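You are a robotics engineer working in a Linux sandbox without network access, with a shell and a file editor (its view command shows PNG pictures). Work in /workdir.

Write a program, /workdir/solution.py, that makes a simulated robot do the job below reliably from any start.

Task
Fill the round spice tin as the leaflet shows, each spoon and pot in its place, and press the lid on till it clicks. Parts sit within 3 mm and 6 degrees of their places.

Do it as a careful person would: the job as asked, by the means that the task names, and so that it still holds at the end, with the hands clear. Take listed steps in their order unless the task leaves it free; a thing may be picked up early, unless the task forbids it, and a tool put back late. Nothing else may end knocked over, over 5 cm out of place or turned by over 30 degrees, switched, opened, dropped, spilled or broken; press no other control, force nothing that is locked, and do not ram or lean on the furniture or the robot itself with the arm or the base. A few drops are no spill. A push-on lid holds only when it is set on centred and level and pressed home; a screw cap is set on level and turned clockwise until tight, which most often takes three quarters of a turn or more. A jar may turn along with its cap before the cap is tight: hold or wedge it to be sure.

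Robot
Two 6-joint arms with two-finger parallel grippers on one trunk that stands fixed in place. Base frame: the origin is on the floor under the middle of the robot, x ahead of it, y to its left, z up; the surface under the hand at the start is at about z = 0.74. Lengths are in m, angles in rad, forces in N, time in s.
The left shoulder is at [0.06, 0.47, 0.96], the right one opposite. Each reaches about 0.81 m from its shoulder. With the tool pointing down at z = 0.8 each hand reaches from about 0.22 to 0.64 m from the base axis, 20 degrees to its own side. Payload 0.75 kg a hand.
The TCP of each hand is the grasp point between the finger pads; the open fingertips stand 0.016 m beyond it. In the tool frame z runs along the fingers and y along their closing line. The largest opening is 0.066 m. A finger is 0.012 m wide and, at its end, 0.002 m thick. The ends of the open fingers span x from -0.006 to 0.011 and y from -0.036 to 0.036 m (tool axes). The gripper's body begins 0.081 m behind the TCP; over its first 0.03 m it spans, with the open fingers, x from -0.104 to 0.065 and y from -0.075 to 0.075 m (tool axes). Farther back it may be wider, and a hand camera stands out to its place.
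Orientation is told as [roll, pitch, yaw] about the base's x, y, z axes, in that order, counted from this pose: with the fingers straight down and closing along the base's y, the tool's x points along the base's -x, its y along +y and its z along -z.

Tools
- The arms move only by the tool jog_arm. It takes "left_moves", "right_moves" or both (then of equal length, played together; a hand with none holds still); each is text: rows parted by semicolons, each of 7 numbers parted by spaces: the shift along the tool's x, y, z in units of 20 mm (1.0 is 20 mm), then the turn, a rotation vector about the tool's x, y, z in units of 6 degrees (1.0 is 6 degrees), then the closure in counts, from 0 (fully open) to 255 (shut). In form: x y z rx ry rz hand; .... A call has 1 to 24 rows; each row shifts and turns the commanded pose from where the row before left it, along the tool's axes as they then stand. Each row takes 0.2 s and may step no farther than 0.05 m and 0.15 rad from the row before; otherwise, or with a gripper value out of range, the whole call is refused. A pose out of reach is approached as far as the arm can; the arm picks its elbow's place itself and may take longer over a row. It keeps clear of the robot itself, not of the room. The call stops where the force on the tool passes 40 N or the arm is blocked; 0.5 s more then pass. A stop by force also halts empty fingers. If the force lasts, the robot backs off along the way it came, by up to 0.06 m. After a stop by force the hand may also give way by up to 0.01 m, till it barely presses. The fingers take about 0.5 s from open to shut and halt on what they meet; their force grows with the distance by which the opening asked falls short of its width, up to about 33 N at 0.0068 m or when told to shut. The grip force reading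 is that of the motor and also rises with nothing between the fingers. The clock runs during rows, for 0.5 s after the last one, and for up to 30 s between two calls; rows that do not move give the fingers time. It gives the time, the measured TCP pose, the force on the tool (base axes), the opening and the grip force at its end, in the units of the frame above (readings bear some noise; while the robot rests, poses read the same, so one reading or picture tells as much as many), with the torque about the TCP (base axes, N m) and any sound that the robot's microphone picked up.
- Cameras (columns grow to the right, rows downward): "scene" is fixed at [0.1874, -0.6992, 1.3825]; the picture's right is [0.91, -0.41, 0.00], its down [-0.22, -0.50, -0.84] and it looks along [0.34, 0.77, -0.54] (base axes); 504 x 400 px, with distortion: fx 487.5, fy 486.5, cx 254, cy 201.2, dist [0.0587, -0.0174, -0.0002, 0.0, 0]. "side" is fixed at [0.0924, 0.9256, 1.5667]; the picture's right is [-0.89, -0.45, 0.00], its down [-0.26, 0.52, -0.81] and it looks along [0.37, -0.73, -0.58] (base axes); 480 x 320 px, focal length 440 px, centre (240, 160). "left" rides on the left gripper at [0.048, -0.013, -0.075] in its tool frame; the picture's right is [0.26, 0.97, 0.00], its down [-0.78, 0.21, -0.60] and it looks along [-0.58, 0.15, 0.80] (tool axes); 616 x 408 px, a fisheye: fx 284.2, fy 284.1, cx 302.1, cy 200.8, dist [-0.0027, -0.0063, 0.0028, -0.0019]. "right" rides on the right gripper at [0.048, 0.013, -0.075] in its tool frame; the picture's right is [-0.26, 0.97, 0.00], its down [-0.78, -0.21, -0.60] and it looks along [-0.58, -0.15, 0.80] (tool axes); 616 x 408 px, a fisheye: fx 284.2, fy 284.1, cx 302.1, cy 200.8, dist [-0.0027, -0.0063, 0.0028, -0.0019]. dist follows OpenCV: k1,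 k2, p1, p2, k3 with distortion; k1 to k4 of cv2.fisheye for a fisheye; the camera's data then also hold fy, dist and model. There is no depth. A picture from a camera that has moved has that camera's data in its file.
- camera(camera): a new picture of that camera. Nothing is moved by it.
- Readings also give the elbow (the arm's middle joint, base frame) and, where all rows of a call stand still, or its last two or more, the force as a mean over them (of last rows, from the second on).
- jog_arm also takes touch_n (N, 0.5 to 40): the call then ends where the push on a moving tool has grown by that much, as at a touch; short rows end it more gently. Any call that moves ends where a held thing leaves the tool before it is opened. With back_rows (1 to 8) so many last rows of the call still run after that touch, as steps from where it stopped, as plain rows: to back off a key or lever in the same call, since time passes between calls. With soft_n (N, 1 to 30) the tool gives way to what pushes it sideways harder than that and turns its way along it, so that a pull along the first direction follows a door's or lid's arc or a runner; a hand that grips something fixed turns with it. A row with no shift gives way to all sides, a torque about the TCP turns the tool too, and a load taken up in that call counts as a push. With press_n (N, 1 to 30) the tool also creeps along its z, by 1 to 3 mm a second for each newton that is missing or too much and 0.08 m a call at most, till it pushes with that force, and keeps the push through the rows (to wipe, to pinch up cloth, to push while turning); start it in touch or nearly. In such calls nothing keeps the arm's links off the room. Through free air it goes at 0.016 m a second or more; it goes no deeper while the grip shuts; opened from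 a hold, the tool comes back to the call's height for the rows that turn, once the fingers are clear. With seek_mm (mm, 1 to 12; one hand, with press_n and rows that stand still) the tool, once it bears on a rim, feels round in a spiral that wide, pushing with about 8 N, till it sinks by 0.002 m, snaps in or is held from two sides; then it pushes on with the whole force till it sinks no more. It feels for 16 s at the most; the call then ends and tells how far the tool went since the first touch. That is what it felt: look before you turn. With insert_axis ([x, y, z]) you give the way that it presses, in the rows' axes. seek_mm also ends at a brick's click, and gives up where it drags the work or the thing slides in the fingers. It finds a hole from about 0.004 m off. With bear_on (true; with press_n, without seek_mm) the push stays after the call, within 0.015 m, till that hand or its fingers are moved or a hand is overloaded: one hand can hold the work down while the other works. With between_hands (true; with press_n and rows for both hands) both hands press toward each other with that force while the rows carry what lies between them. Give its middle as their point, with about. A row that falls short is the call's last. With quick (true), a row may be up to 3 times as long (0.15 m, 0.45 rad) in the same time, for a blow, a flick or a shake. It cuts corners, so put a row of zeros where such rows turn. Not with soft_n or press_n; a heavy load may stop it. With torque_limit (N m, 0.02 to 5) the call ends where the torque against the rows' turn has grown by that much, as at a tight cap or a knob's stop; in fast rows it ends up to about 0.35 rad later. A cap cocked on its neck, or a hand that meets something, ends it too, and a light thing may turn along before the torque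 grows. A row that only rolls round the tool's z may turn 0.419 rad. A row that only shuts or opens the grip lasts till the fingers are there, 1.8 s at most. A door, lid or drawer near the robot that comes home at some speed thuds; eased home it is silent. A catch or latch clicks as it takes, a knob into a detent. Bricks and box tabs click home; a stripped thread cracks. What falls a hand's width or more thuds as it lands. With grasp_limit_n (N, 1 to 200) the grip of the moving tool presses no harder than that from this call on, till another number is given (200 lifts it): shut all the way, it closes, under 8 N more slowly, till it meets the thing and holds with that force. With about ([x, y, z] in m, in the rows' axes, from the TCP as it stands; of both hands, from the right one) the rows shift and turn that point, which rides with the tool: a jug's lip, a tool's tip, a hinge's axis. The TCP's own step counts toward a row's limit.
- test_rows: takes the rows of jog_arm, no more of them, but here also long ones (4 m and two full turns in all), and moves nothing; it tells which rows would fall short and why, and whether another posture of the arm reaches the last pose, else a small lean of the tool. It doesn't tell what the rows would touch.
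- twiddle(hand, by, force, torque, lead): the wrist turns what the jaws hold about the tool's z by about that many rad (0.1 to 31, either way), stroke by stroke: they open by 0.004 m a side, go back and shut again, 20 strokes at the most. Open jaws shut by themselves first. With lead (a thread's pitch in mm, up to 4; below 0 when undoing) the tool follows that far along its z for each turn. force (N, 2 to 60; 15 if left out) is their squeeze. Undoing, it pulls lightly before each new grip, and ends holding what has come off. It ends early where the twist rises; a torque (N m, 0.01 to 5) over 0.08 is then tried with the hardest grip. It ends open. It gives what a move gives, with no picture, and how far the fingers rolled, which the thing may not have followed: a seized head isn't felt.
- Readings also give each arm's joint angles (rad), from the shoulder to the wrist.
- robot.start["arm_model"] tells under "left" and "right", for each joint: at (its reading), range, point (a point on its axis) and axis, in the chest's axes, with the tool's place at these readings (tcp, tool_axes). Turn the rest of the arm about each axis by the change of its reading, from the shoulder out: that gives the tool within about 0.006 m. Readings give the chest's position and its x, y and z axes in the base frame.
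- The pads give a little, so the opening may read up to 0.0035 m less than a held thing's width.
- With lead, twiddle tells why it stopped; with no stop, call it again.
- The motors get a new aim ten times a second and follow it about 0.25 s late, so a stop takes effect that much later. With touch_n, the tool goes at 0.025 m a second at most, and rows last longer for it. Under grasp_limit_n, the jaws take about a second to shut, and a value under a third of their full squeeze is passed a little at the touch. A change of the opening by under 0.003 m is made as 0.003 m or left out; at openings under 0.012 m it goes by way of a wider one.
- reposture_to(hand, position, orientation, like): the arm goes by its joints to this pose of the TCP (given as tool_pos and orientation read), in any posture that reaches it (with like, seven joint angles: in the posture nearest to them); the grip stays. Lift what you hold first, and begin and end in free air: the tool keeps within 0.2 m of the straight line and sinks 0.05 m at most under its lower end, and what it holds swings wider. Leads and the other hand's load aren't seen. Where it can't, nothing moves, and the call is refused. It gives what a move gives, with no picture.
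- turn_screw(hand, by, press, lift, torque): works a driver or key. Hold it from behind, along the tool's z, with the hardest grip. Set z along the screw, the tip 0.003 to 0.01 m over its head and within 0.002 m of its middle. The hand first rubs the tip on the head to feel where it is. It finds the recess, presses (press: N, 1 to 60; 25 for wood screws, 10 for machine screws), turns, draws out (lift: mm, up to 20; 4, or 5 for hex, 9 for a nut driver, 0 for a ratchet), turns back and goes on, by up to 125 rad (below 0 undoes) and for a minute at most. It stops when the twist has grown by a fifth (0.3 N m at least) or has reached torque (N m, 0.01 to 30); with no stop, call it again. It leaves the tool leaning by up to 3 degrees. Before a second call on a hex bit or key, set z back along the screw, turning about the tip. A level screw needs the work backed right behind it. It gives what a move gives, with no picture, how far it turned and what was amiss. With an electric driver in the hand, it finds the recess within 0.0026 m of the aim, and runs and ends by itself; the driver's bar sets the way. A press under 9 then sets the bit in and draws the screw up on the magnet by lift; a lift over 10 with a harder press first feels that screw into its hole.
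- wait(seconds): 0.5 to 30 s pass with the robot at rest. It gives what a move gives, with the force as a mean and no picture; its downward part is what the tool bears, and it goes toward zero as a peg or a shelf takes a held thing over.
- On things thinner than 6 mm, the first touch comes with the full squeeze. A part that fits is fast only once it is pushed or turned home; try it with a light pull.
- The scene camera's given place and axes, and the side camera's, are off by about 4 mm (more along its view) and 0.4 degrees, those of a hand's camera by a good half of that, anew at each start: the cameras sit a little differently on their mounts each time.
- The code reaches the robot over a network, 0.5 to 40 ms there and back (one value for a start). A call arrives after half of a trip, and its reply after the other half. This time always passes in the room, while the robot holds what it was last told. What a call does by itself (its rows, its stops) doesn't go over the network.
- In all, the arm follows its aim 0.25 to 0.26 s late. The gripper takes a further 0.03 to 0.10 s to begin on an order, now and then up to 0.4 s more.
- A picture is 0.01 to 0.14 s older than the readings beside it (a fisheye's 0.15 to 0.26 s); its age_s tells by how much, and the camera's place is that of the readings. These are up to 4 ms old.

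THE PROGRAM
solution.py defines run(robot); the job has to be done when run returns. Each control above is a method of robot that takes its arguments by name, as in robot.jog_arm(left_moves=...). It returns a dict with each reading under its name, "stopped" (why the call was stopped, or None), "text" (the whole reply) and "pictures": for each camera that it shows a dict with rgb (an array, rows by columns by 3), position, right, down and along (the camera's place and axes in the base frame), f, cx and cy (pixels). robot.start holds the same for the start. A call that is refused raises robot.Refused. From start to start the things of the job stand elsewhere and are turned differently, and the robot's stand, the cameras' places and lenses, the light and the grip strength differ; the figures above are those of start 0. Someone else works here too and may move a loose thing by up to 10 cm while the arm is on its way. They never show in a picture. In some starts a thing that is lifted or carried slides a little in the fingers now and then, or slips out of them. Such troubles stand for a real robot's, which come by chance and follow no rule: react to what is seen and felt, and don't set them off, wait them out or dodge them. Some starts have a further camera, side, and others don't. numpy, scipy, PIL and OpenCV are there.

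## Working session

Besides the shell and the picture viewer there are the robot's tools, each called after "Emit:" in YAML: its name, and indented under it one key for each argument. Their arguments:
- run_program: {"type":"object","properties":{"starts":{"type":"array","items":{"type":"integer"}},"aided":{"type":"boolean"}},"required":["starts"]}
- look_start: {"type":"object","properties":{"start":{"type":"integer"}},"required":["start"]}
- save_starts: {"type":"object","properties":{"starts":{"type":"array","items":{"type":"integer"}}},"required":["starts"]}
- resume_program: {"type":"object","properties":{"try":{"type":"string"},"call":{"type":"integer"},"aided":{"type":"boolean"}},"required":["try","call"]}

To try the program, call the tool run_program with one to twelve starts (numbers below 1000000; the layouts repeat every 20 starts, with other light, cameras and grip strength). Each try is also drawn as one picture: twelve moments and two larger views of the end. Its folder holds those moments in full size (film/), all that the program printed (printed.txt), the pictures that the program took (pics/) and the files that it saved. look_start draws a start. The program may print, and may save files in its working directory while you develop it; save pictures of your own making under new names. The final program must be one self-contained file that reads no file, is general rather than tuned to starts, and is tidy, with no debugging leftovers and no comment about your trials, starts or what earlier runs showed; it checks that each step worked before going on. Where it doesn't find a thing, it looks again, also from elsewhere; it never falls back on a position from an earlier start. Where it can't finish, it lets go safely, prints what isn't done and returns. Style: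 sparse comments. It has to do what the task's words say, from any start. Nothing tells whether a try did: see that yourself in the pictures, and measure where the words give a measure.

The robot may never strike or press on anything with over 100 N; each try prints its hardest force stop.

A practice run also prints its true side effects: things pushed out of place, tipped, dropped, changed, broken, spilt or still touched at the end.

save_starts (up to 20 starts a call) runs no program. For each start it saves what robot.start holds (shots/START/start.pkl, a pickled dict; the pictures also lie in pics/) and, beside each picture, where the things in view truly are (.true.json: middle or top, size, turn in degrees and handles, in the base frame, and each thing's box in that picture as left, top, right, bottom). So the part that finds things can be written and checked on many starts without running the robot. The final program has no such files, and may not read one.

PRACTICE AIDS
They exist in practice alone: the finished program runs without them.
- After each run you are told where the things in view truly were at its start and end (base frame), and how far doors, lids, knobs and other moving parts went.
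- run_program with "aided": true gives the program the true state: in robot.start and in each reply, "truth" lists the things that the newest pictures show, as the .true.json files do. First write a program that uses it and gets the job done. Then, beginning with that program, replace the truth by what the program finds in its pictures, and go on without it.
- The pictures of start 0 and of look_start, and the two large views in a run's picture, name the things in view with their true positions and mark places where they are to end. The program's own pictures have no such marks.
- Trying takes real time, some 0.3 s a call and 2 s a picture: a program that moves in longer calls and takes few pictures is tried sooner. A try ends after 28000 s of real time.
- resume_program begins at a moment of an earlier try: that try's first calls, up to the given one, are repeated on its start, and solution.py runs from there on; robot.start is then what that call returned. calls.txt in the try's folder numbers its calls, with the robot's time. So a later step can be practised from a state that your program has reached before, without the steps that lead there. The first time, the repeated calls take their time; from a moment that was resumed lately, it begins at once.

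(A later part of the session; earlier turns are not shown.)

```bash
cd /workdir && ls -la . src && cat mk.sh src/dev_head.py src/a_geom.py src/b_arm.py
```

```text
.:
total 124328
drwxr-xr-x  9 agent agent     4096 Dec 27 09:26 .
drwxr-xr-x 22 root  root      4096 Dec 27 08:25 ..
drwxr-xr-x  2 agent agent     4096 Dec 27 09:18 __pycache__
-rw-r--r--  1 agent agent      523 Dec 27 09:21 an10.py
-rw-r--r--  1 agent agent      388 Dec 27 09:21 an11.py
-rw-r--r--  1 agent agent      683 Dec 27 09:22 an12.py
-rw-r--r--  1 agent agent      818 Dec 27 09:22 an13.py
-rw-r--r--  1 agent agent     1005 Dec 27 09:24 an14.py
-rw-r--r--  1 agent agent     1541 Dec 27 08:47 an2.py
-rw-r--r--  1 agent agent      675 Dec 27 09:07 an3.py
-rw-r--r--  1 agent agent     1717 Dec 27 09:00 an4.py
-rw-r--r--  1 agent agent      823 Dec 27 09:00 an5.py
-rw-r--r--  1 agent agent      551 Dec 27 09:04 an6.py
-rw-r--r--  1 agent agent      602 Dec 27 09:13 an7.py
-rw-r--r--  1 agent agent     1236 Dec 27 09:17 an8.py
-rw-r--r--  1 agent agent     1057 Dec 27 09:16 an9.py
-rw-r--r--  1 agent agent 63491038 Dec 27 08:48 cal.pkl
-rw-r--r--  1 agent agent     3361 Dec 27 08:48 cal.py
-rw-r--r--  1 agent agent 63597361 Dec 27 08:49 cal2.pkl
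-rw-r--r--  1 agent agent     2406 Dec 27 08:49 cal2.py
-rw-r--r--  1 agent agent      886 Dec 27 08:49 cal3.py
-rw-r--r--  1 agent agent     1869 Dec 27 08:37 ex1.py
-rw-r--r--  1 agent agent     2246 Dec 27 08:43 ex2.py
-rw-r--r--  1 agent agent     1380 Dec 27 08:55 ex3.py
-rw-r--r--  1 agent agent     1040 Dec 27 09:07 ex4.py
-rw-r--r--  1 agent agent     1823 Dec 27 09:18 ex5.py
-rw-r--r--  1 agent agent     1805 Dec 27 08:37 ex_base.py
-rw-r--r--  1 agent agent     1871 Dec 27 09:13 fing.py
-rw-r--r--  1 agent agent      445 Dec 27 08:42 fit1.pkl
-rw-r--r--  1 agent agent     3159 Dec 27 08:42 fit1.py
-rw-r--r--  1 agent agent     1755 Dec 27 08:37 geo.py
-rw-r--r--  1 agent agent     2100 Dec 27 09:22 geom.py
-rw-r--r--  1 agent agent     1101 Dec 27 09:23 geom2.py
-rw-r--r--  1 agent agent      951 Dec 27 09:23 geom3.py
-rw-r--r--  1 agent agent     2495 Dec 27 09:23 geom4.py
-rw-r--r--  1 agent agent     2962 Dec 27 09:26 geom5.py
-rw-r--r--  1 agent agent     1109 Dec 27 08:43 kin.py
-rw-r--r--  1 agent agent     2336 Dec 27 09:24 lab.py
-rw-r--r--  1 agent agent      136 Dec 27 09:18 mk.sh
drwxr-xr-x  2 agent agent     4096 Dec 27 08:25 pics
-rw-r--r--  1 agent agent     1921 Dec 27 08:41 reach.py
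drwxr-xr-x 18 agent agent     4096 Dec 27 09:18 runs
drwxr-xr-x 22 agent agent     4096 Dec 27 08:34 shots
-rw-r--r--  1 agent agent     1578 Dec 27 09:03 show.py
-rw-r--r--  1 agent agent    30309 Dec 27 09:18 solution.py
drwxr-xr-x  2 agent agent     4096 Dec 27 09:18 src
drwxr-xr-x  3 agent agent     4096 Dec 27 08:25 start0
-rw-r--r--  1 agent agent      322 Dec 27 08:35 truth.py
drwxr-xr-x  2 agent agent     4096 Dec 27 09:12 v

src:
total 52
drwxr-xr-x 2 agent agent  4096 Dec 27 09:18 .
drwxr-xr-x 9 agent agent  4096 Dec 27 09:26 ..
-rw-r--r-- 1 agent agent  1776 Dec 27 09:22 a_geom.py
-rw-r--r-- 1 agent agent 10330 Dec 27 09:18 b_arm.py
-rw-r--r-- 1 agent agent  9962 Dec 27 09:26 c_view.py
-rw-r--r-- 1 agent agent  4564 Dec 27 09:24 d_things.py
-rw-r--r-- 1 agent agent   562 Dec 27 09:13 dev_head.py
-rw-r--r-- 1 agent agent  2767 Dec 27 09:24 g_job.py
cat src/dev_head.py src/[a-y]_*.py "$@" > solution.py && python3 -m pyflakes solution.py 2>/dev/null; python3 -m py_compile solution.py
import pickle as _pickle, time as _time
LOG=[]
def note(tag,**kw): LOG.append(dict(tag=tag,**{k:(dict(v.__dict__,_view=1,soft=None) if type(v).__name__=="View" else v) for k,v in kw.items()}))
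class Spy:
    def __init__(s,r): s.r=r; s.start=r.start; s.Refused=r.Refused; s.n=0; s.t=0; note('start',r=dict(r.start))
    def __getattr__(s,k):
        f=getattr(s.r,k)
        def g(**kw):
            r=f(**kw); s.n+=1; s.t=r.get('time',s.t); note('call',name=k,kw=kw,r=dict(r),n=s.n); return r
        return g
def dump(): _pickle.dump(LOG,open('log.pkl','wb'))
import copy

import cv2
import numpy as np
from scipy.optimize import linear_sum_assignment

TABLE = 0.74
UP = np.array([0.0, 0.0, 1.0])
DOWNWARD = np.diag([-1.0, 1.0, -1.0])
rad, deg, norm = np.radians, np.degrees, np.linalg.norm


class Trouble(Exception):
    """A step did not work out."""


# ---------------------------------------------------------------- geometry

def rot(v):
    return cv2.Rodrigues(np.array(v, float))[0]


def rotvec(R):
    return cv2.Rodrigues(np.ascontiguousarray(R))[0].ravel()


def unit(v):
    return v / (norm(v, axis=-1, keepdims=True) + 1e-12)


def wrap(a):
    return (a + np.pi) % (2 * np.pi) - np.pi


def heading(a):
    a = np.asarray(a, float)
    return np.stack([np.cos(a), np.sin(a), np.zeros_like(a)], -1)


def frame(p=(0, 0, 0), R=None):
    T = np.eye(4)
    T[:3, 3] = p
    if R is not None:
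        T[:3, :3] = R
    return T


def upright(p, yaw=0.0):
    return frame(p, rot(yaw * UP))


def inv(T):
    return frame(-T[:3, :3].T @ T[:3, 3], T[:3, :3].T)


def apply(T, points):
    return np.asarray(points, float) @ T[:3, :3].T + T[:3, 3]


def shifted(T, d):
    return frame(T[:3, 3] + d, T[:3, :3])


def nudged(T, x):
    """T shifted by x[:3] and turned about its own origin by x[3:], both in world axes."""
    return frame(T[:3, 3] + x[:3], rot(x[3:]) @ T[:3, :3])


def gap(A, B):
    """The nudge that takes A to B."""
    return np.r_[B[:3, 3] - A[:3, 3], rotvec(B[:3, :3] @ A[:3, :3].T)]


def yaw_of(T):
    return np.arctan2(T[1, 0], T[0, 0])


def lean_of(T):
    return np.arccos(np.clip(T[2, 2], -1, 1))


def hand_pose(p, azimuth, tilt=0.0):
    """Fingers closing level, pointing down and tilted outward toward the azimuth."""
    return frame(p, rot(azimuth * UP) @ rot([0, -tilt, 0]) @ DOWNWARD)


# ---------------------------------------------------------------- one arm

MAX_OPENING = 0.066
# A running joint trails its aim by a droop plus or minus its friction, rad.
DROOP = np.array([0, -25, -6, 0, -1, 0]) * 1e-3
FRICTION = np.array([3, 21, 8, 2, 4, 3.5]) * 1e-3
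# Spread of the reading errors: base shift and turn, joint offsets, sag, tool shift and turn.
ERROR_SPREAD = np.r_[[0.008] * 3, [0.012] * 3, [0.04] * 6, [0.01] * 3, [0.002] * 3, [0.005] * 3]


class Arm:
    """Poses are true ones (readings corrected by the error model) unless named 'read'."""

    def __init__(self, robot, name):
        self.robot, self.name = robot, name
        start = robot.start
        model = start["arm_model"][name]
        points = np.array(model["point"])
        upper = points[3] - points[1]
        self.shoulder = points[1] + start["chest position"]
        self.upper, self.fore = norm(upper), norm(points[5] - points[3])
        self.wrist = norm(model["tcp"] - points[5])
        self.bend = np.arctan2(norm(upper[:2]), upper[2]) - model["at"][1]
        self.sign = np.sign(model["axis"][0][2])
        self.limits = np.delete(model["range"], 2, 0).T
        self.errors = np.zeros(len(ERROR_SPREAD))
        self.droop, self.way = DROOP.copy(), np.zeros(6)
        self.closure = 0
        self.take(start)
        self.command = self.read
        self.given_mount = inv(self.read) @ camera_pose(start["pictures"][name])
        self.mount = self.given_mount

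    def take(self, reply):
        self.reply = reply
        roll, pitch, yaw = reply[self.name + "_orientation"]
        R = rot([0, 0, yaw]) @ rot([0, pitch, 0]) @ rot([roll, 0, 0]) @ DOWNWARD
        self.read = frame(reply[self.name + "_tool_pos"], R)
        self.q = self.joints_of(self.read)
        self.opening = reply[self.name + "_opening"]

    def links(self, q):
        """Elbow, wrist centre and tool pose of the ideal arm."""
        s = self.sign
        out = heading(s * q[0])
        a, b = q[1] + self.bend, q[1] + q[2]
        elbow = self.shoulder + self.upper * (np.sin(a) * out + np.cos(a) * UP)
        wrist = elbow + self.fore * (np.sin(b) * out + np.cos(b) * UP)
        R = rot([0, 0, s * q[0]]) @ rot([0, b, 0]) @ rot([0, 0, s * q[3]]) @ rot([0, q[4], 0]) @ rot([0, 0, s * q[5]])
        return elbow, wrist, frame(wrist + self.wrist * R[:, 2], R)

    def joints_of(self, T):
        """Elbow-up joints of the ideal arm; past full stretch the elbow angle runs on below its range."""
        s = self.sign
        d = T[:3, 3] - self.wrist * T[:3, 2] - self.shoulder
        azimuth, reach = np.arctan2(d[1], d[0]), norm(d)
        c = (reach ** 2 - self.upper ** 2 - self.fore ** 2) / (2 * self.upper * self.fore)
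        flex = np.arccos(np.clip(c, -1, 1))
        q1 = np.arctan2(norm(d[:2]), d[2]) - self.bend
        q1 -= np.arctan2(self.fore * np.sin(flex), self.upper + self.fore * np.cos(flex))
        M = (rot([0, 0, azimuth]) @ rot([0, q1 + flex + self.bend, 0])).T @ T[:3, :3]
        return np.array([s * azimuth, q1, flex + self.bend - 10 * max(c - 1, 0), s * np.arctan2(M[1, 2], M[0, 2]),
                         np.arccos(np.clip(M[2, 2], -1, 1)), s * np.arctan2(M[2, 1], -M[2, 0])])

    def joint_errors(self, q, e):
        a, b = np.sin(q[1] + self.bend), np.sin(q[1] + q[2])
        c = np.sin(q[1] + q[2] + q[4])
        return e[6:12] + np.array([0, e[12] * (a + b - 1.5), e[13] * (b - 1), 0, e[14] * c, 0])

    @staticmethod
    def end_errors(e):
        return nudged(np.eye(4), e[:6]), nudged(np.eye(4), e[15:])

    def pose_at(self, q, errors=None):
        e = self.errors if errors is None else errors
        base, tool = self.end_errors(e)
        pivot = frame(self.shoulder)
        return pivot @ base @ inv(pivot) @ self.links(q + self.joint_errors(q, e))[2] @ tool

    def joints_for(self, T):
        base, tool = self.end_errors(self.errors)
        pivot = frame(self.shoulder)
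        q = self.joints_of(pivot @ inv(base) @ inv(pivot) @ T @ inv(tool))
        return q - self.joint_errors(q - self.joint_errors(q, self.errors), self.errors)

    @property
    def pose(self):
        return self.pose_at(self.q)

    def slack(self, T):
        """How far (rad) the tightest joint stays from its end, from full stretch and from a straight wrist."""
        q = self.joints_for(T)
        room = np.minimum(q - self.limits[0], self.limits[1] - q)
        return min(room[1] - 0.012, (q[2] - self.bend - 0.1) / 3, (q[4] - 0.12) / 2, room[[0, 2, 3, 4, 5]].min() - 0.1)

    def send(self, aims, **options):
        """Plays the joint aims, a row each."""
        rows = []
        for q in aims:
            q = np.clip(q, self.limits[0] + 0.003, self.limits[1] - 0.003)
            q[2] = max(q[2], self.bend + 0.05)
            step = gap(self.command, self.links(q)[2])
            parts = int(max(norm(step[:3]) / 0.048, norm(step[3:]) / 0.145)) + 1
            for _ in range(parts):
                back = self.command[:3, :3].T
                values = np.r_[back @ step[:3] / 0.02, back @ step[3:] / rad(6)] / parts
                rows.append(" ".join("%.5f" % v for v in values) + " %d" % self.closure)
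                self.command = nudged(self.command, step / parts)
        for i in range(0, len(rows), 24):
            self.take(self.robot.jog_arm(**{self.name + "_moves": ";".join(rows[i:i + 24])}, **options))
            if self.reply["stopped"] or "out of reach" in self.reply["text"]:
                self.command = self.read
                raise Trouble("the %s arm was stopped: %s" % (self.name, self.reply["stopped"] or "out of reach"))

    def run_joints(self, path, learn=True, **options):
        """Follows the path, leading each joint by its friction; joints that need not move keep their aim."""
        aim, before, aims = self.joints_of(self.command), self.q, []
        moved = np.zeros(6, bool)
        for after in path:
            moving = np.abs(after - before) > 3e-4
            self.way = np.where(moving, np.sign(after - before), self.way)
            lead = self.droop + self.way * FRICTION
            if not aims and len(path) > 2:
                aims.append(np.where(moving, before + lead, aim))
            aim, before = np.where(moving, after + lead, aim), np.where(moving, after, before)
            aims.append(aim)
            moved |= moving
        self.send(aims + [aim], **options)
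        if learn:
            self.droop += 0.5 * moved * np.clip(path[-1] - self.q, -0.02, 0.02)

    def move(self, *poses, speed=0.15, learn=True):
        """Straight lines through the poses."""
        path, here = [], self.pose
        for T in poses:
            step = gap(here, T)
            turn = np.abs(self.joints_for(T) - self.joints_for(here)).max()
            n = int(max(norm(step[:3]) / (0.2 * speed), norm(step[3:]) / (0.8 * speed), turn / 0.12)) + 1
            path += [self.joints_for(nudged(here, step * s)) for s in easing(n + (n > 2))]
            here = T
        self.run_joints(np.array(path), learn)

    def swing(self, *poses):
        """By the joints through the poses, for the way through free air."""
        path, here = [], self.q
        for T in poses:
            goal = self.joints_for(T)
            n = int((np.abs(goal - here) / [0.08, 0.08, 0.1, 0.14, 0.14, 0.14]).max()) + 2
            path += [here + (goal - here) * s for s in easing(n)]
            here = goal
        self.run_joints(np.array(path))

    def settle(self, T, point=(0, 0, 0), within=0.0005, height=0.0015, turn=rad(1), tries=8):
        """Brings a point that rides with the tool to where it lies at pose T, with as few joints as will do."""
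        at = frame(point)
        scale = np.array([within, within, height, turn, turn, turn])
        for _ in range(tries):
            here = self.pose @ at
            miss = gap(here, T @ at) / scale
            if max(norm(miss[:2]), abs(miss[2]), norm(miss[3:])) < 1:
                return True
            J = np.array([gap(here, self.pose_at(self.q + d) @ at) for d in np.eye(6) * 1e-4]).T * 1e4 / scale[:, None]
            for free in ([3], [4], [3, 4], [3, 4, 5], [0, 3, 4, 5], [2, 3, 4, 5], [0, 2, 3, 4, 5], list(range(6))):
                step = np.zeros(6)
                step[free] = np.linalg.lstsq(J[:, free], miss, rcond=None)[0]
                left = J @ step - miss
                if max(norm(left[:2]) / 0.6, abs(left[2]) / 0.85, norm(left[3:]) / 0.85) < 1:
                    break
            self.run_joints([self.q + step])
        return False

    def grip(self, opening, rows=2, **options):
        self.closure = int(round(255 * np.clip(1 - opening / MAX_OPENING, 0, 1)))
        self.send([self.joints_of(self.command)] * rows, **options)
        return self.opening

    def anchor(self, T):
        """A move through free air that also tells where the commanded pose stands."""
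        R = T[:3, :3] @ DOWNWARD
        angles = [np.arctan2(R[2, 1], R[2, 2]), -np.arcsin(R[2, 0]), np.arctan2(R[1, 0], R[0, 0])]
        like = np.insert(self.joints_of(T), 2, 0)
        self.take(self.robot.reposture_to(hand=self.name, position=T[:3, 3].tolist(),
                                          orientation=[float(a) for a in angles], like=like.tolist()))
        self.command = T

    def viewpoint(self, point, azimuth, tilt, distance, bearing=rad(18)):
        """The pose that shows the point at this distance, the bearing ahead of the fingers' line."""
        T = hand_pose(np.zeros(3), azimuth, tilt)
        sight = self.mount[:3, 3] * [1, 0, 1] + distance * np.array([-np.sin(bearing), 0, np.cos(bearing)])
        return shifted(T, point - apply(T, sight))

    def bearing(self, point):
        return np.arctan2(point[1] - self.shoulder[1], point[0] - self.shoulder[0])

    def look(self):
        self.take(self.robot.wait(seconds=0.5))
        picture = self.robot.camera(camera=self.name)["pictures"][self.name]
        q = self.joints_of(camera_pose(picture) @ inv(self.given_mount))
        return View(picture, self.pose_at(q), self.mount, self.opening, q)


def easing(n):
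    s = np.arange(1, n + 1) / n
    return 0.5 * s + 0.5 * np.sin(s * np.pi / 2)


def camera_pose(picture):
    u, _, v = np.linalg.svd(np.array([picture["right"], picture["down"], picture["along"]], float).T)
    return frame(picture["position"], u @ v)
```

```bash
cd /workdir && cat src/c_view.py src/d_things.py src/g_job.py lab.py ex5.py
```

```text
# ---------------------------------------------------------------- pictures

# A finger's outline as the camera sees it, from its inner face: outer edge, the two tip corners, inner edge.
FINGER_OUTLINE = np.array([[12.8, 11.4, -4.7], [9.7, 0.25, 15.3], [-0.4, 0.05, 15.3], [-9.3, 2.5, -9.7]]) * 1e-3
FINGER_ROOT = np.array([[22, 3, -30], [22, 27, -22], [-30, 6, -68], [22, 40, -68], [22, 3, -68]]) * 1e-3


class View:
    """A fisheye picture of a hand camera with the true pose that it was taken from."""

    def __init__(self, picture, tool, mount, opening, q):
        self.rgb = picture["rgb"]
        self.soft = cv2.GaussianBlur(self.rgb.astype(np.float32), (0, 0), 0.7)
        self.focal = np.array([picture["f"], picture["fy"]])
        self.centre = np.array([picture["cx"], picture["cy"]])
        self.dist = np.r_[np.array(picture["dist"])[::-1], 1.0]
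        self.tool, self.mount, self.opening, self.q = tool, mount, opening, q
        self.screens = []
        self.free = np.zeros(self.rgb.shape[:2], np.uint8)
        self.free[4:-4, 4:-4] = 1
        self.free &= cv2.circle(np.zeros_like(self.free), tuple(int(c) for c in self.centre), 300, 1, -1)
        corners = np.vstack([FINGER_OUTLINE, FINGER_ROOT]) + [0, opening / 2, 0]
        cloud = np.linspace(corners[:, None], corners[None], 6).reshape(-1, 3)
        for side in (1, -1):
            hull = cv2.convexHull(self.project(apply(tool, cloud * [1, side, 1])).round().astype(np.int32))
            cv2.polylines(cv2.fillConvexPoly(self.free, hull, 0), [hull], True, 0, 7)

    @property
    def pose(self):
        return self.tool @ self.mount

    @property
    def eye(self):
        return self.pose[:3, 3]

    def project(self, points):
        c = apply(inv(self.pose), points)
        r = np.hypot(c[..., 0], c[..., 1]) + 1e-12
        angle = np.minimum(np.arctan2(r, c[..., 2]), 1.4)
        return self.centre + self.focal * c[..., :2] * (angle * np.polyval(self.dist, angle ** 2) / r)[..., None]

    def rays(self, pixels):
        xy = (np.asarray(pixels, float) - self.centre) / self.focal
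        r = angle = norm(xy, axis=-1, keepdims=True)
        for _ in range(4):
            angle = r / np.polyval(self.dist, angle ** 2)
        return np.concatenate([unit(xy) * np.sin(angle), np.cos(angle)], -1) @ self.pose[:3, :3].T

    def on_plane(self, pixels, z):
        d = self.rays(pixels)
        return self.eye + d * ((z - self.eye[2]) / d[..., 2:])

    def sample(self, pixels, image=None, how=cv2.INTER_LINEAR):
        image = self.soft if image is None else image
        flat = pixels.reshape(-1, pixels.shape[-2], 2).astype(np.float32)
        return cv2.remap(image, flat, None, how).reshape(pixels.shape[:-1] + image.shape[2:])

    def sees(self, points):
        """Which points are in the picture and not behind a finger or a screen (an upright cylinder)."""
        seen = self.sample(self.project(points), self.free, cv2.INTER_NEAREST) > 0
        d = self.eye - points
        for top, radius in self.screens:
            share = ((top[:2] - points[..., :2]) * d[..., :2]).sum(-1) / ((d[..., :2] ** 2).sum(-1) + 1e-12)
            rise = (top[2] - points[..., 2]) / np.maximum(d[..., 2], 1e-6)
            nearest = points + d * np.clip(share, 0, np.clip(rise, 0, 1))[..., None]
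            seen &= (rise < 0.01) | (norm(nearest[..., :2] - top[:2], axis=-1) > radius)
        return seen

    def plan(self, middle, half, step):
        """The picture laid onto the level plane through the middle: colours, seen mask and the points."""
        s = np.arange(-half, half, step)
        points = middle + np.stack(np.meshgrid(s, s, [0.0], indexing="ij"), -1)[:, :, 0]
        return self.sample(self.project(points)), self.sees(points), points

    def trace(self, points, along, response, reach):
        """Seeks each model point's edge across its line: the normals, offsets (px) and strengths."""
        at = self.project(points)
        tangent = unit(self.project(points + 1e-4 * along) - at)
        normal = np.c_[-tangent[:, 1], tangent[:, 0]]
        steps = np.arange(-2 * int(reach + 2), 2 * int(reach + 2) + 1) / 2
        score = response(self.sample(at[:, None] + steps[:, None] * normal[:, None]))
        steps = steps[4:-4]
        best = (score * (1 - 0.3 * (steps / reach) ** 2)).argmax(1).clip(1, len(steps) - 2)
        a, b, c = (score[np.arange(len(at)), best + i] for i in (-1, 0, 1))
        offset = steps[best] + 0.25 * np.clip((c - a) / np.maximum(2 * b - a - c, 1e-6), -1, 1)
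        return normal, offset, b * (b >= np.maximum(a, c))


# Responses to colour profiles across an edge, sampled each half pixel; over 1 counts as an edge.
def shade(rgb):
    return np.log(rgb.mean(-1) + 12)


def brass(rgb):
    return (rgb[..., :2].min(-1) - rgb[..., 2]) / (rgb[..., :2].mean(-1) + 15)


def rise(p):
    return p[:, 6:-2] - p[:, 2:-6]


def brighter(profile):
    return rise(shade(profile)) / 0.15


def ridge(profile):
    p = shade(profile)
    return (p[:, 4:-4] - (p[:, 8:] + p[:, :-8]) / 2) / 0.035


def any_edge(profile):
    return norm(rise(np.log(profile + 12)), axis=-1) / 0.11


def leaves_brass(profile):
    return -rise(brass(profile)) / 0.08


def dark_line(profile):
    return -ridge(profile)


def leaves(colour):
    return lambda profile: rise(np.minimum(norm(np.log(profile + 12) - np.log(colour + 12), axis=-1), 0.35)) / 0.07


def segment(a, b, n):
    a, b = np.array(a, float), np.array(b, float)
    return a + (b - a) * (np.arange(n)[:, None] + 0.5) / n, np.tile(unit(b - a), (n, 1))


def circle(centre, radius, n=48):
    """Points and tangents; seen from above, profiles cross it outward."""
    a = np.arange(n) * 2 * np.pi / n
    return centre + np.reshape(radius, (-1, 1)) * heading(a), heading(a + np.pi / 2)


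def arc(eye, radius, z, near, n=48):
    """The part of a circle about z that lies on the eye's side of the cylinder, or the other part."""
    points, along = circle(z * UP, radius, n)
    keep = (points[:, :2] @ eye[:2] > radius ** 2) == near
    return points[keep], along[keep]


def flanks(eye, radius, z):
    """The two side edges of a body that is round about z."""
    radius, z = (np.tile(v, 2) for v in np.broadcast_arrays(radius, z))
    side = np.repeat([1, -1], len(z) // 2)
    angle = np.arctan2(eye[1], eye[0]) + side * np.arccos(np.clip(radius / norm(eye[:2]), 0, 1))
    return radius[:, None] * heading(angle) + z[:, None] * UP, side[:, None] * UP


def oval(eye, centre, axes, n=36):
    """The outline of an ellipsoid."""
    e = (eye - centre) / axes
    u = unit(np.cross(UP, e))
    v = np.cross(unit(e), u)
    a = np.arange(n)[:, None] * 2 * np.pi / n
    points = e / (e @ e) + np.sqrt(max(1 - 1 / (e @ e), 0)) * (u * np.cos(a) + v * np.sin(a))
    return centre + axes * points, unit(axes * (v * np.cos(a) - u * np.sin(a)))


class Fit:
    """Pulls a thing's outline onto the edges in the views.

    outline(eye) gives (points, tangents, response) lists in the thing's own frame; spread tells how far
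    the pose may go (shift and turn in world axes). share is the part of the visible outline that was met.
    """

    def __init__(self, views, outline, pose, spread, reaches=(8, 5, 3, 2), masked=True):
        self.pose, self.share, self.count = pose, 0.0, 0
        prior = np.diag(1 / np.square(spread))
        self.weight = np.zeros((6, 6))
        for reach in reaches:
            rows = [self.measure(view, *part, reach, masked) for view in views for part in outline(apply(inv(self.pose), view.eye))]
            rows = np.vstack(rows)
            J, offset, strong = rows[:, :6], rows[:, 6], rows[:, 7] > 1
            step, so_far = np.zeros(6), gap(pose, self.pose)
            for scale in np.geomspace(reach, max(reach / 4, 0.6), 6):
                w = strong / (1 + ((offset - J @ step) / scale) ** 2) ** 2
                self.weight = J.T @ (w[:, None] * J)
                step = np.linalg.solve(self.weight + prior, J.T @ (w * offset) - prior @ so_far)
            self.pose = nudged(self.pose, step)
            self.count = int((strong & (np.abs(offset - J @ step) < 0.9)).sum())
            self.share = self.count / max(len(rows), 1)

    def measure(self, view, points, along, response, reach, masked):
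        points, along = apply(self.pose, points), along @ self.pose[:3, :3].T
        if masked and len(points):
            seen = view.sees(points)
            points, along = points[seen], along[seen]
        if not len(points):
            return np.zeros((0, 8))
        normal, offset, strength = view.trace(points, along, response, reach)
        slope = ((view.project(points[:, None] + 1e-5 * np.eye(3)) - view.project(points)[:, None]) * normal[:, None]).sum(-1) * 1e5
        return np.c_[slope, np.cross(points - self.pose[:3, 3], slope), offset, strength]


def roundness(rgb, seen, radius, width=1.0):
    """For each spot of a plan, how well the edges around it follow a circle of this radius (px): 1 at most."""
    colour = cv2.GaussianBlur(np.log(rgb + 12), (0, 0), 0.6)
    slope = np.gradient(colour, axis=0) + 1j * np.gradient(colour, axis=1)
    field = (slope ** 2).mean(-1) / ((np.abs(slope) ** 2).mean(-1) + 0.015 ** 2) * seen
    s = np.arange(-int(radius + 2 * width), int(radius + 2 * width) + 1)
    spot = s[:, None] + 1j * s
    band = np.exp(-0.5 * ((np.abs(spot) - radius) / width) ** 2)
    mask = band / band.sum() * np.exp(2j * np.angle(spot))
    total = lambda image, kernel: cv2.filter2D(image.astype(np.float32), -1, kernel, borderType=cv2.BORDER_CONSTANT)
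    return (total(field.real, mask.real) + total(field.imag, mask.imag)) / np.maximum(total(seen, band / band.sum()), 0.7)


def peaks(score, apart, count):
    """Indices of the highest maxima of a map."""
    top = score >= cv2.dilate(score, np.ones((2 * apart + 1,) * 2, np.uint8))
    spots = np.argwhere(top & (score > 0))
    return [tuple(s) for s in spots[np.argsort(-score[tuple(spots.T)])][:count]]


# ---------------------------------------------------------------- the tin (frame on the table under its middle)

TIN_RADIUS, TIN_HEIGHT = 0.1, 0.041
RING_PITCH, RING_RADIUS, RING_HEIGHT = 0.0646, 0.0276, 0.0146
RINGS = np.vstack([np.zeros(3), RING_PITCH * heading(rad(60) * np.arange(6))])
SOCKETS = 0.0783 * heading(rad([-90, -30])) + 0.022 * UP


def over_wall(points, eye):
    """Which points in the tin are seen over its wall."""
    crossing = points + (eye - points) * ((TIN_HEIGHT - points[:, 2:]) / (eye[2] - points[:, 2:]))
    return norm(crossing[:, :2], axis=1) < TIN_RADIUS - 0.003


def tin_outline(eye):
    points, along = (np.vstack(part) for part in zip(*(circle(ring + RING_HEIGHT * UP, RING_RADIUS, 36) for ring in RINGS)))
    seen = over_wall(points, eye)
    rim = circle(TIN_HEIGHT * UP, TIN_RADIUS, 120)[0]
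    near = rim[:, :2] @ eye[:2] > TIN_RADIUS ** 2
    return [(points[seen], along[seen], ridge), (*circle(TIN_HEIGHT * UP, TIN_RADIUS - 0.0015 * near, 120), any_edge)]


def socket_tints(view, tin):
    """How much brass shows in each of the six gaps between the rings, from the first socket's on."""
    patch = np.vstack([circle(np.zeros(3), r, 12)[0] for r in (0.003, 0.006)])
    tints = np.full(6, np.nan)
    for k in range(6):
        points = apply(upright(np.zeros(3), rad(60) * k), SOCKETS[0] + patch)
        if over_wall(points, apply(inv(tin), view.eye)).all() and view.sees(apply(tin, points)).all():
            tints[k] = brass(view.sample(view.project(apply(tin, points)))).mean()
    return tints


def sixth_turn(T, k):
    return T @ upright(np.zeros(3), rad(60) * k)


def turned_like(T, other):
    return sixth_turn(T, round(wrap(yaw_of(other) - yaw_of(T)) / rad(60)))


def find_tin(view, middle, half=0.3):
    """The empty tin, as it lies from this view."""
    step = 0.0015
    rgb, seen, points = view.plan(np.r_[middle[:2], TABLE + RING_HEIGHT], half, step)
    rings = roundness(rgb, seen, RING_RADIUS / step, 1.5)
    yaws = rad(np.arange(0, 60, 3))
    scores = [sum(np.roll(rings, (-ring[:2] / step).round().astype(int), (0, 1)) for ring in apply(upright(np.zeros(3), yaw), RINGS))
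              for yaw in yaws]
    best, turn = np.max(scores, 0), yaws[np.argmax(scores, 0)]
    fits = [Fit([view], tin_outline, upright(points[s] - RING_HEIGHT * UP, turn[s]), [0.02] * 3 + [0.1] * 3, (8, 6, 4, 3, 2, 2))
            for s in peaks(best, 10, 4)]
    fits = [f for f in fits if f.share > 0.55 and f.count > 130]
    return max(fits, key=lambda f: f.share) if fits else None


# ---------------------------------------------------------------- calibration

def fit_mount(views):
    """The camera's place on the hand, from the open fingers, which stay dark while the background changes."""
    view = copy.copy(views[0])
    view.tool, view.soft = np.eye(4), np.max([v.soft for v in views], 0)
    outline = []
    for side in (1, -1):
        corners = (FINGER_OUTLINE + [0, view.opening / 2, 0]) * [1, side, 1]
        for a, b in zip(corners, corners[1:]):
            points, along = segment(a + 0.12 * (b - a), b + 0.12 * (a - b), 12)
            outline.append((points, side * along, brighter))
    fit = Fit([view], lambda eye: outline, np.eye(4), [0.003] * 3 + [0.004] * 3, (20, 14, 8, 4, 2), masked=False)
    if fit.share < 0.6:
        raise Trouble("the fingers were not seen")
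    return inv(fit.pose) @ view.mount


def fit_errors(arms, sights, tin):
    """The arms' reading errors and the tin's pose from sights: (arm, view, the tin's fit)."""
    n = len(ERROR_SPREAD)
    noise = np.array([np.hypot([0.0005] * 3 + [0.002] * 3, np.diag(np.linalg.inv(fit.weight)) ** 0.5) for _, _, fit in sights])

    def misses(x):
        goal = nudged(tin, np.r_[x[-3:-1], 0, 0, 0, x[-1]])
        errors = {arm: x[n * i:n * i + n] for i, arm in enumerate(arms)}
        return np.array([gap(goal, arm.pose_at(view.q, errors[arm]) @ inv(view.tool) @ fit.pose) for arm, view, fit in sights]) / noise

    spread = np.r_[np.tile(ERROR_SPREAD, len(arms)), 0.1, 0.1, 0.5]
    x = np.r_[np.concatenate([arm.errors for arm in arms]), 0, 0, 0]
    J = np.array([(misses(x + d) - misses(x)).ravel() for d in np.diag(spread) * 1e-3]).T * 1e3
    for scale in (100, 10, 3, 2, 2):
        r = misses(x).ravel()
        w = 1 / (1 + (r / scale) ** 2)
        x = x - spread * np.linalg.solve(J.T @ (w[:, None] * J) + np.eye(len(x)), J.T @ (w * r) + x / spread)
    for i, arm in enumerate(arms):
        arm.errors = x[n * i:n * i + n]
    return nudged(tin, np.r_[x[-3:-1], 0, 0, 0, x[-1]]), misses(x)


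# ---------------------------------------------------------------- the job

FREE_HEIGHT = TABLE + 0.22
# Calibration views: azimuth from the shoulder's bearing, tilt, distance, bearing in the picture (degrees, m).
SIGHTS = [(0, 0, 0.21, 18), (0, 30, 0.2, 18), (45, 28, 0.22, 15), (75, 0, 0.24, 26), (0, -15, 0.22, 20), (0, 10, 0.33, 28),
          (-75, 0, 0.24, 26), (-45, 28, 0.22, 15), (0, 42, 0.22, 15), (-30, 8, 0.27, 33), (30, 8, 0.27, 33)]


class Job:
    def __init__(self, robot):
        self.robot = robot
        self.left, self.right = self.arms = [Arm(robot, name) for name in ("left", "right")]
        self.tin = None

    def park(self, arm):
        side = np.sign(arm.shoulder[1])
        self.go(arm, hand_pose([0.33, 0.33 * side, TABLE + 0.3], -0.5 * side))

    def go(self, arm, T):
        arm.swing(T)

    def wake(self):
        for arm in self.arms:
            arm.anchor(shifted(arm.read, 0.02 * UP))
            self.park(arm)

    def search_tin(self):
        for x, y in ((0.36, -0.1), (0.3, -0.22), (0.36, 0.0), (0.45, -0.2)):
            self.go(self.right, hand_pose([x, y, TABLE + 0.26], 0.3))
            view = self.right.look()
            note('search', v=view)
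            fit = find_tin(view, np.array([x + 0.08, y]))
            if fit:
                return upright(np.r_[fit.pose[:2, 3], TABLE], yaw_of(fit.pose))
        raise Trouble("the tin was not found")

    def calibrate(self):
        """Learns each arm's reading errors from views of the empty tin."""
        tin = self.search_tin()
        middle = tin[:3, 3] + RING_HEIGHT * UP
        sights, tints = [], []
        for arm in (self.right, self.left):
            views = []
            for azimuth, tilt, distance, bearing in SIGHTS:
                T = arm.viewpoint(middle, arm.bearing(middle) + rad(azimuth), rad(tilt), distance, rad(bearing))
                if arm.slack(T) > 0.02:
                    self.go(arm, T)
                    views.append(arm.look())
            self.park(arm)
            arm.mount = fit_mount(views)
            for view in views:
                view.mount = arm.mount
                fit = find_tin(view, middle, 0.16)
                note('cal', h=arm.name, v=view, T=fit and fit.pose, w=fit and fit.weight, share=fit and fit.share)
                if fit:
                    fit.pose = turned_like(fit.pose, tin)
                    sights.append((arm, view, fit))
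                    tints.append(socket_tints(view, fit.pose))
        tin, misses = fit_errors(self.arms, sights, tin)
        tints = np.nanmedian(tints, 0)
        self.tin = sixth_turn(tin, np.minimum(tints, np.roll(tints, -1)).argmax())
        note('calib', tin=self.tin, misses=misses, tints=tints, errors=[a.errors for a in self.arms])
import pickle, glob, sys, os, numpy as np, cv2
from show import *
np.set_printoptions(precision=2,suppress=True,linewidth=170)
for f in sorted(glob.glob('/workdir/src/[a-z]_*.py')): exec(compile(open(f).read(),f,'exec'))
class U(pickle.Unpickler):
    def find_class(s,m,n):
        if not m.startswith(('numpy','builtins','collections','copyreg')) and n in globals(): return globals()[n]
        return super().find_class(m,n)
def load(d): return U(open(glob.glob(f'/workdir/runs/{d}/log.pkl')[0],'rb')).load()
def gam(im,g=0.7): return (255*(im/255.)**g).astype(np.uint8)
def load(d):
    L=pickle.load(open(glob.glob(f'/workdir/runs/{d}/log.pkl')[0],'rb'))
    for e in L:
        for k,v in e.items():
            if isinstance(v,dict) and '_view' in v:
                o=View.__new__(View); o.__dict__.update(v); o.soft=cv2.GaussianBlur(o.rgb.astype(np.float32),(0,0),0.7); e[k]=o
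    return L

class FR:
    def __init__(s,st): s.start=st
def big(v,c=None,r=None,s=3,g=0.7):
    H,W=v.rgb.shape[:2]
    if c is None: x0,y0,x1,y1=0,0,W,H
    else:
        rx,ry=(r,r) if np.isscalar(r) else r
        x0=int(np.clip(c[0]-rx,0,W-2*rx)); y0=int(np.clip(c[1]-ry,0,H-2*ry)); x1,y1=x0+2*rx,y0+2*ry
    im=cv2.resize(gam(v.rgb[y0:y1,x0:x1],g),None,fx=s,fy=s,interpolation=cv2.INTER_CUBIC)
    def dots(px,col=(255,0,0),rr=1):
        for p in np.reshape(px,(-1,2)):
            if np.abs(p).max()<1e4: cv2.circle(im,tuple(int(round(t*16)) for t in (p-[x0,y0]+.5)*s-.5),int(rr*16),col,-1,cv2.LINE_AA,4)
    return im,dots

def recal(d):
    """redo the calibration of a logged run; its views get poses in the true frame"""
    from truth import truth
    L=load(d); s=int(d.split('start')[1])%20; st=L[0]['r']; arms={h:Arm(FR(st),h) for h in('left','right')}
    tin=[e for e in L if e['tag']=='calib'][0]['tin']; S=[]
    for e in L:
        if e['tag']=='cal':
            a=arms[e['h']]; a.mount=e['v'].mount; f=find_tin(e['v'],tin[:3,3],.16)
            if f: f.pose=turned_like(f.pose,tin); S.append((a,e['v'],f))
    tin,m=fit_errors(list(arms.values()),S,tin); tr={}
    for t in truth(s): tr.setdefault(t['name'],[]).append(t)
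    t=tr['spice tin'][0]; T0=upright([*t['centre'][:2],TABLE],rad(t['yaw']))
    for e in L:
        if 'v' in e and 'h' in e: e['v'].tool=T0@inv(tin)@arms[e['h']].pose_at(e['v'].q)
    return L,tr,T0,m
def run(robot):
    robot=Spy(robot); j=Job(robot); L,R=j.arms
    tr={}
    for t in robot.start['truth']: tr.setdefault(t['name'],[]).append(t)
    def shot(a,tag,T):
        if a.slack(T)<0: print('skip',tag); return
        a.swing(T); note('shot',kind=tag,h=a.name,v=a.look())
    try:
        j.wake(); j.calibrate()
        A,B=apply(j.tin,SOCKETS)
        shot(R,'survey',hand_pose([0.36,-0.02,0.98],rad(75),rad(12)))
        shot(R,'survey',hand_pose([0.50,-0.12,0.98],rad(20),rad(10)))
        shot(R,'high',hand_pose([0.45,-0.12,0.92],rad(20),rad(10)))
        for az,ti,d in((0,0,.15),(90,0,.15),(45,25,.16),(90,35,.16)):
            shot(R,'socket',R.viewpoint((A+B)/2,rad(az),rad(ti),d,rad(12)))
        shot(R,'high',hand_pose([0.45,-0.12,0.92],rad(20),rad(10)))
        if 'spice tin lid' in tr:
            c=np.array(tr['spice tin lid'][0]['centre']); c[2]=0.80
            for ti,d in((20,.25),(30,.17),(33,.13)): shot(R,'lid',R.viewpoint(c,R.bearing(c),rad(ti),d,rad(20)))
        shot(R,'high',hand_pose([0.45,-0.12,0.95],rad(20),rad(10)))
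        for n,ti in(('cardamom',5),('pepper',18),('salt',40),('chilli',36)):
            if n+' pot' in tr:
                c=np.array(tr[n+' pot'][0]['centre']); c[2]=0.85
                shot(R,'pot',hand_pose(c,R.bearing(c),rad(ti)))
        shot(R,'high',hand_pose([0.40,-0.12,0.97],rad(20),rad(10))); j.park(R)
        shot(L,'survey',hand_pose([0.38,0.15,1.0],rad(-45),0))
        shot(L,'survey',hand_pose([0.54,0.15,0.98],rad(-25),rad(10)))
        for t in tr.get('spice spoon',[]):
            c=np.array(t['centre'])
            for daz,ti,d in((0,25,.22),(25,45,.16),(0,50,.135)): shot(L,'spoon',L.viewpoint(c,L.bearing(c)+rad(daz),rad(ti),d,rad(6)))
        shot(L,'high',hand_pose([0.50,0.15,0.98],rad(-25),rad(10))); j.park(L)
    finally: dump()
```

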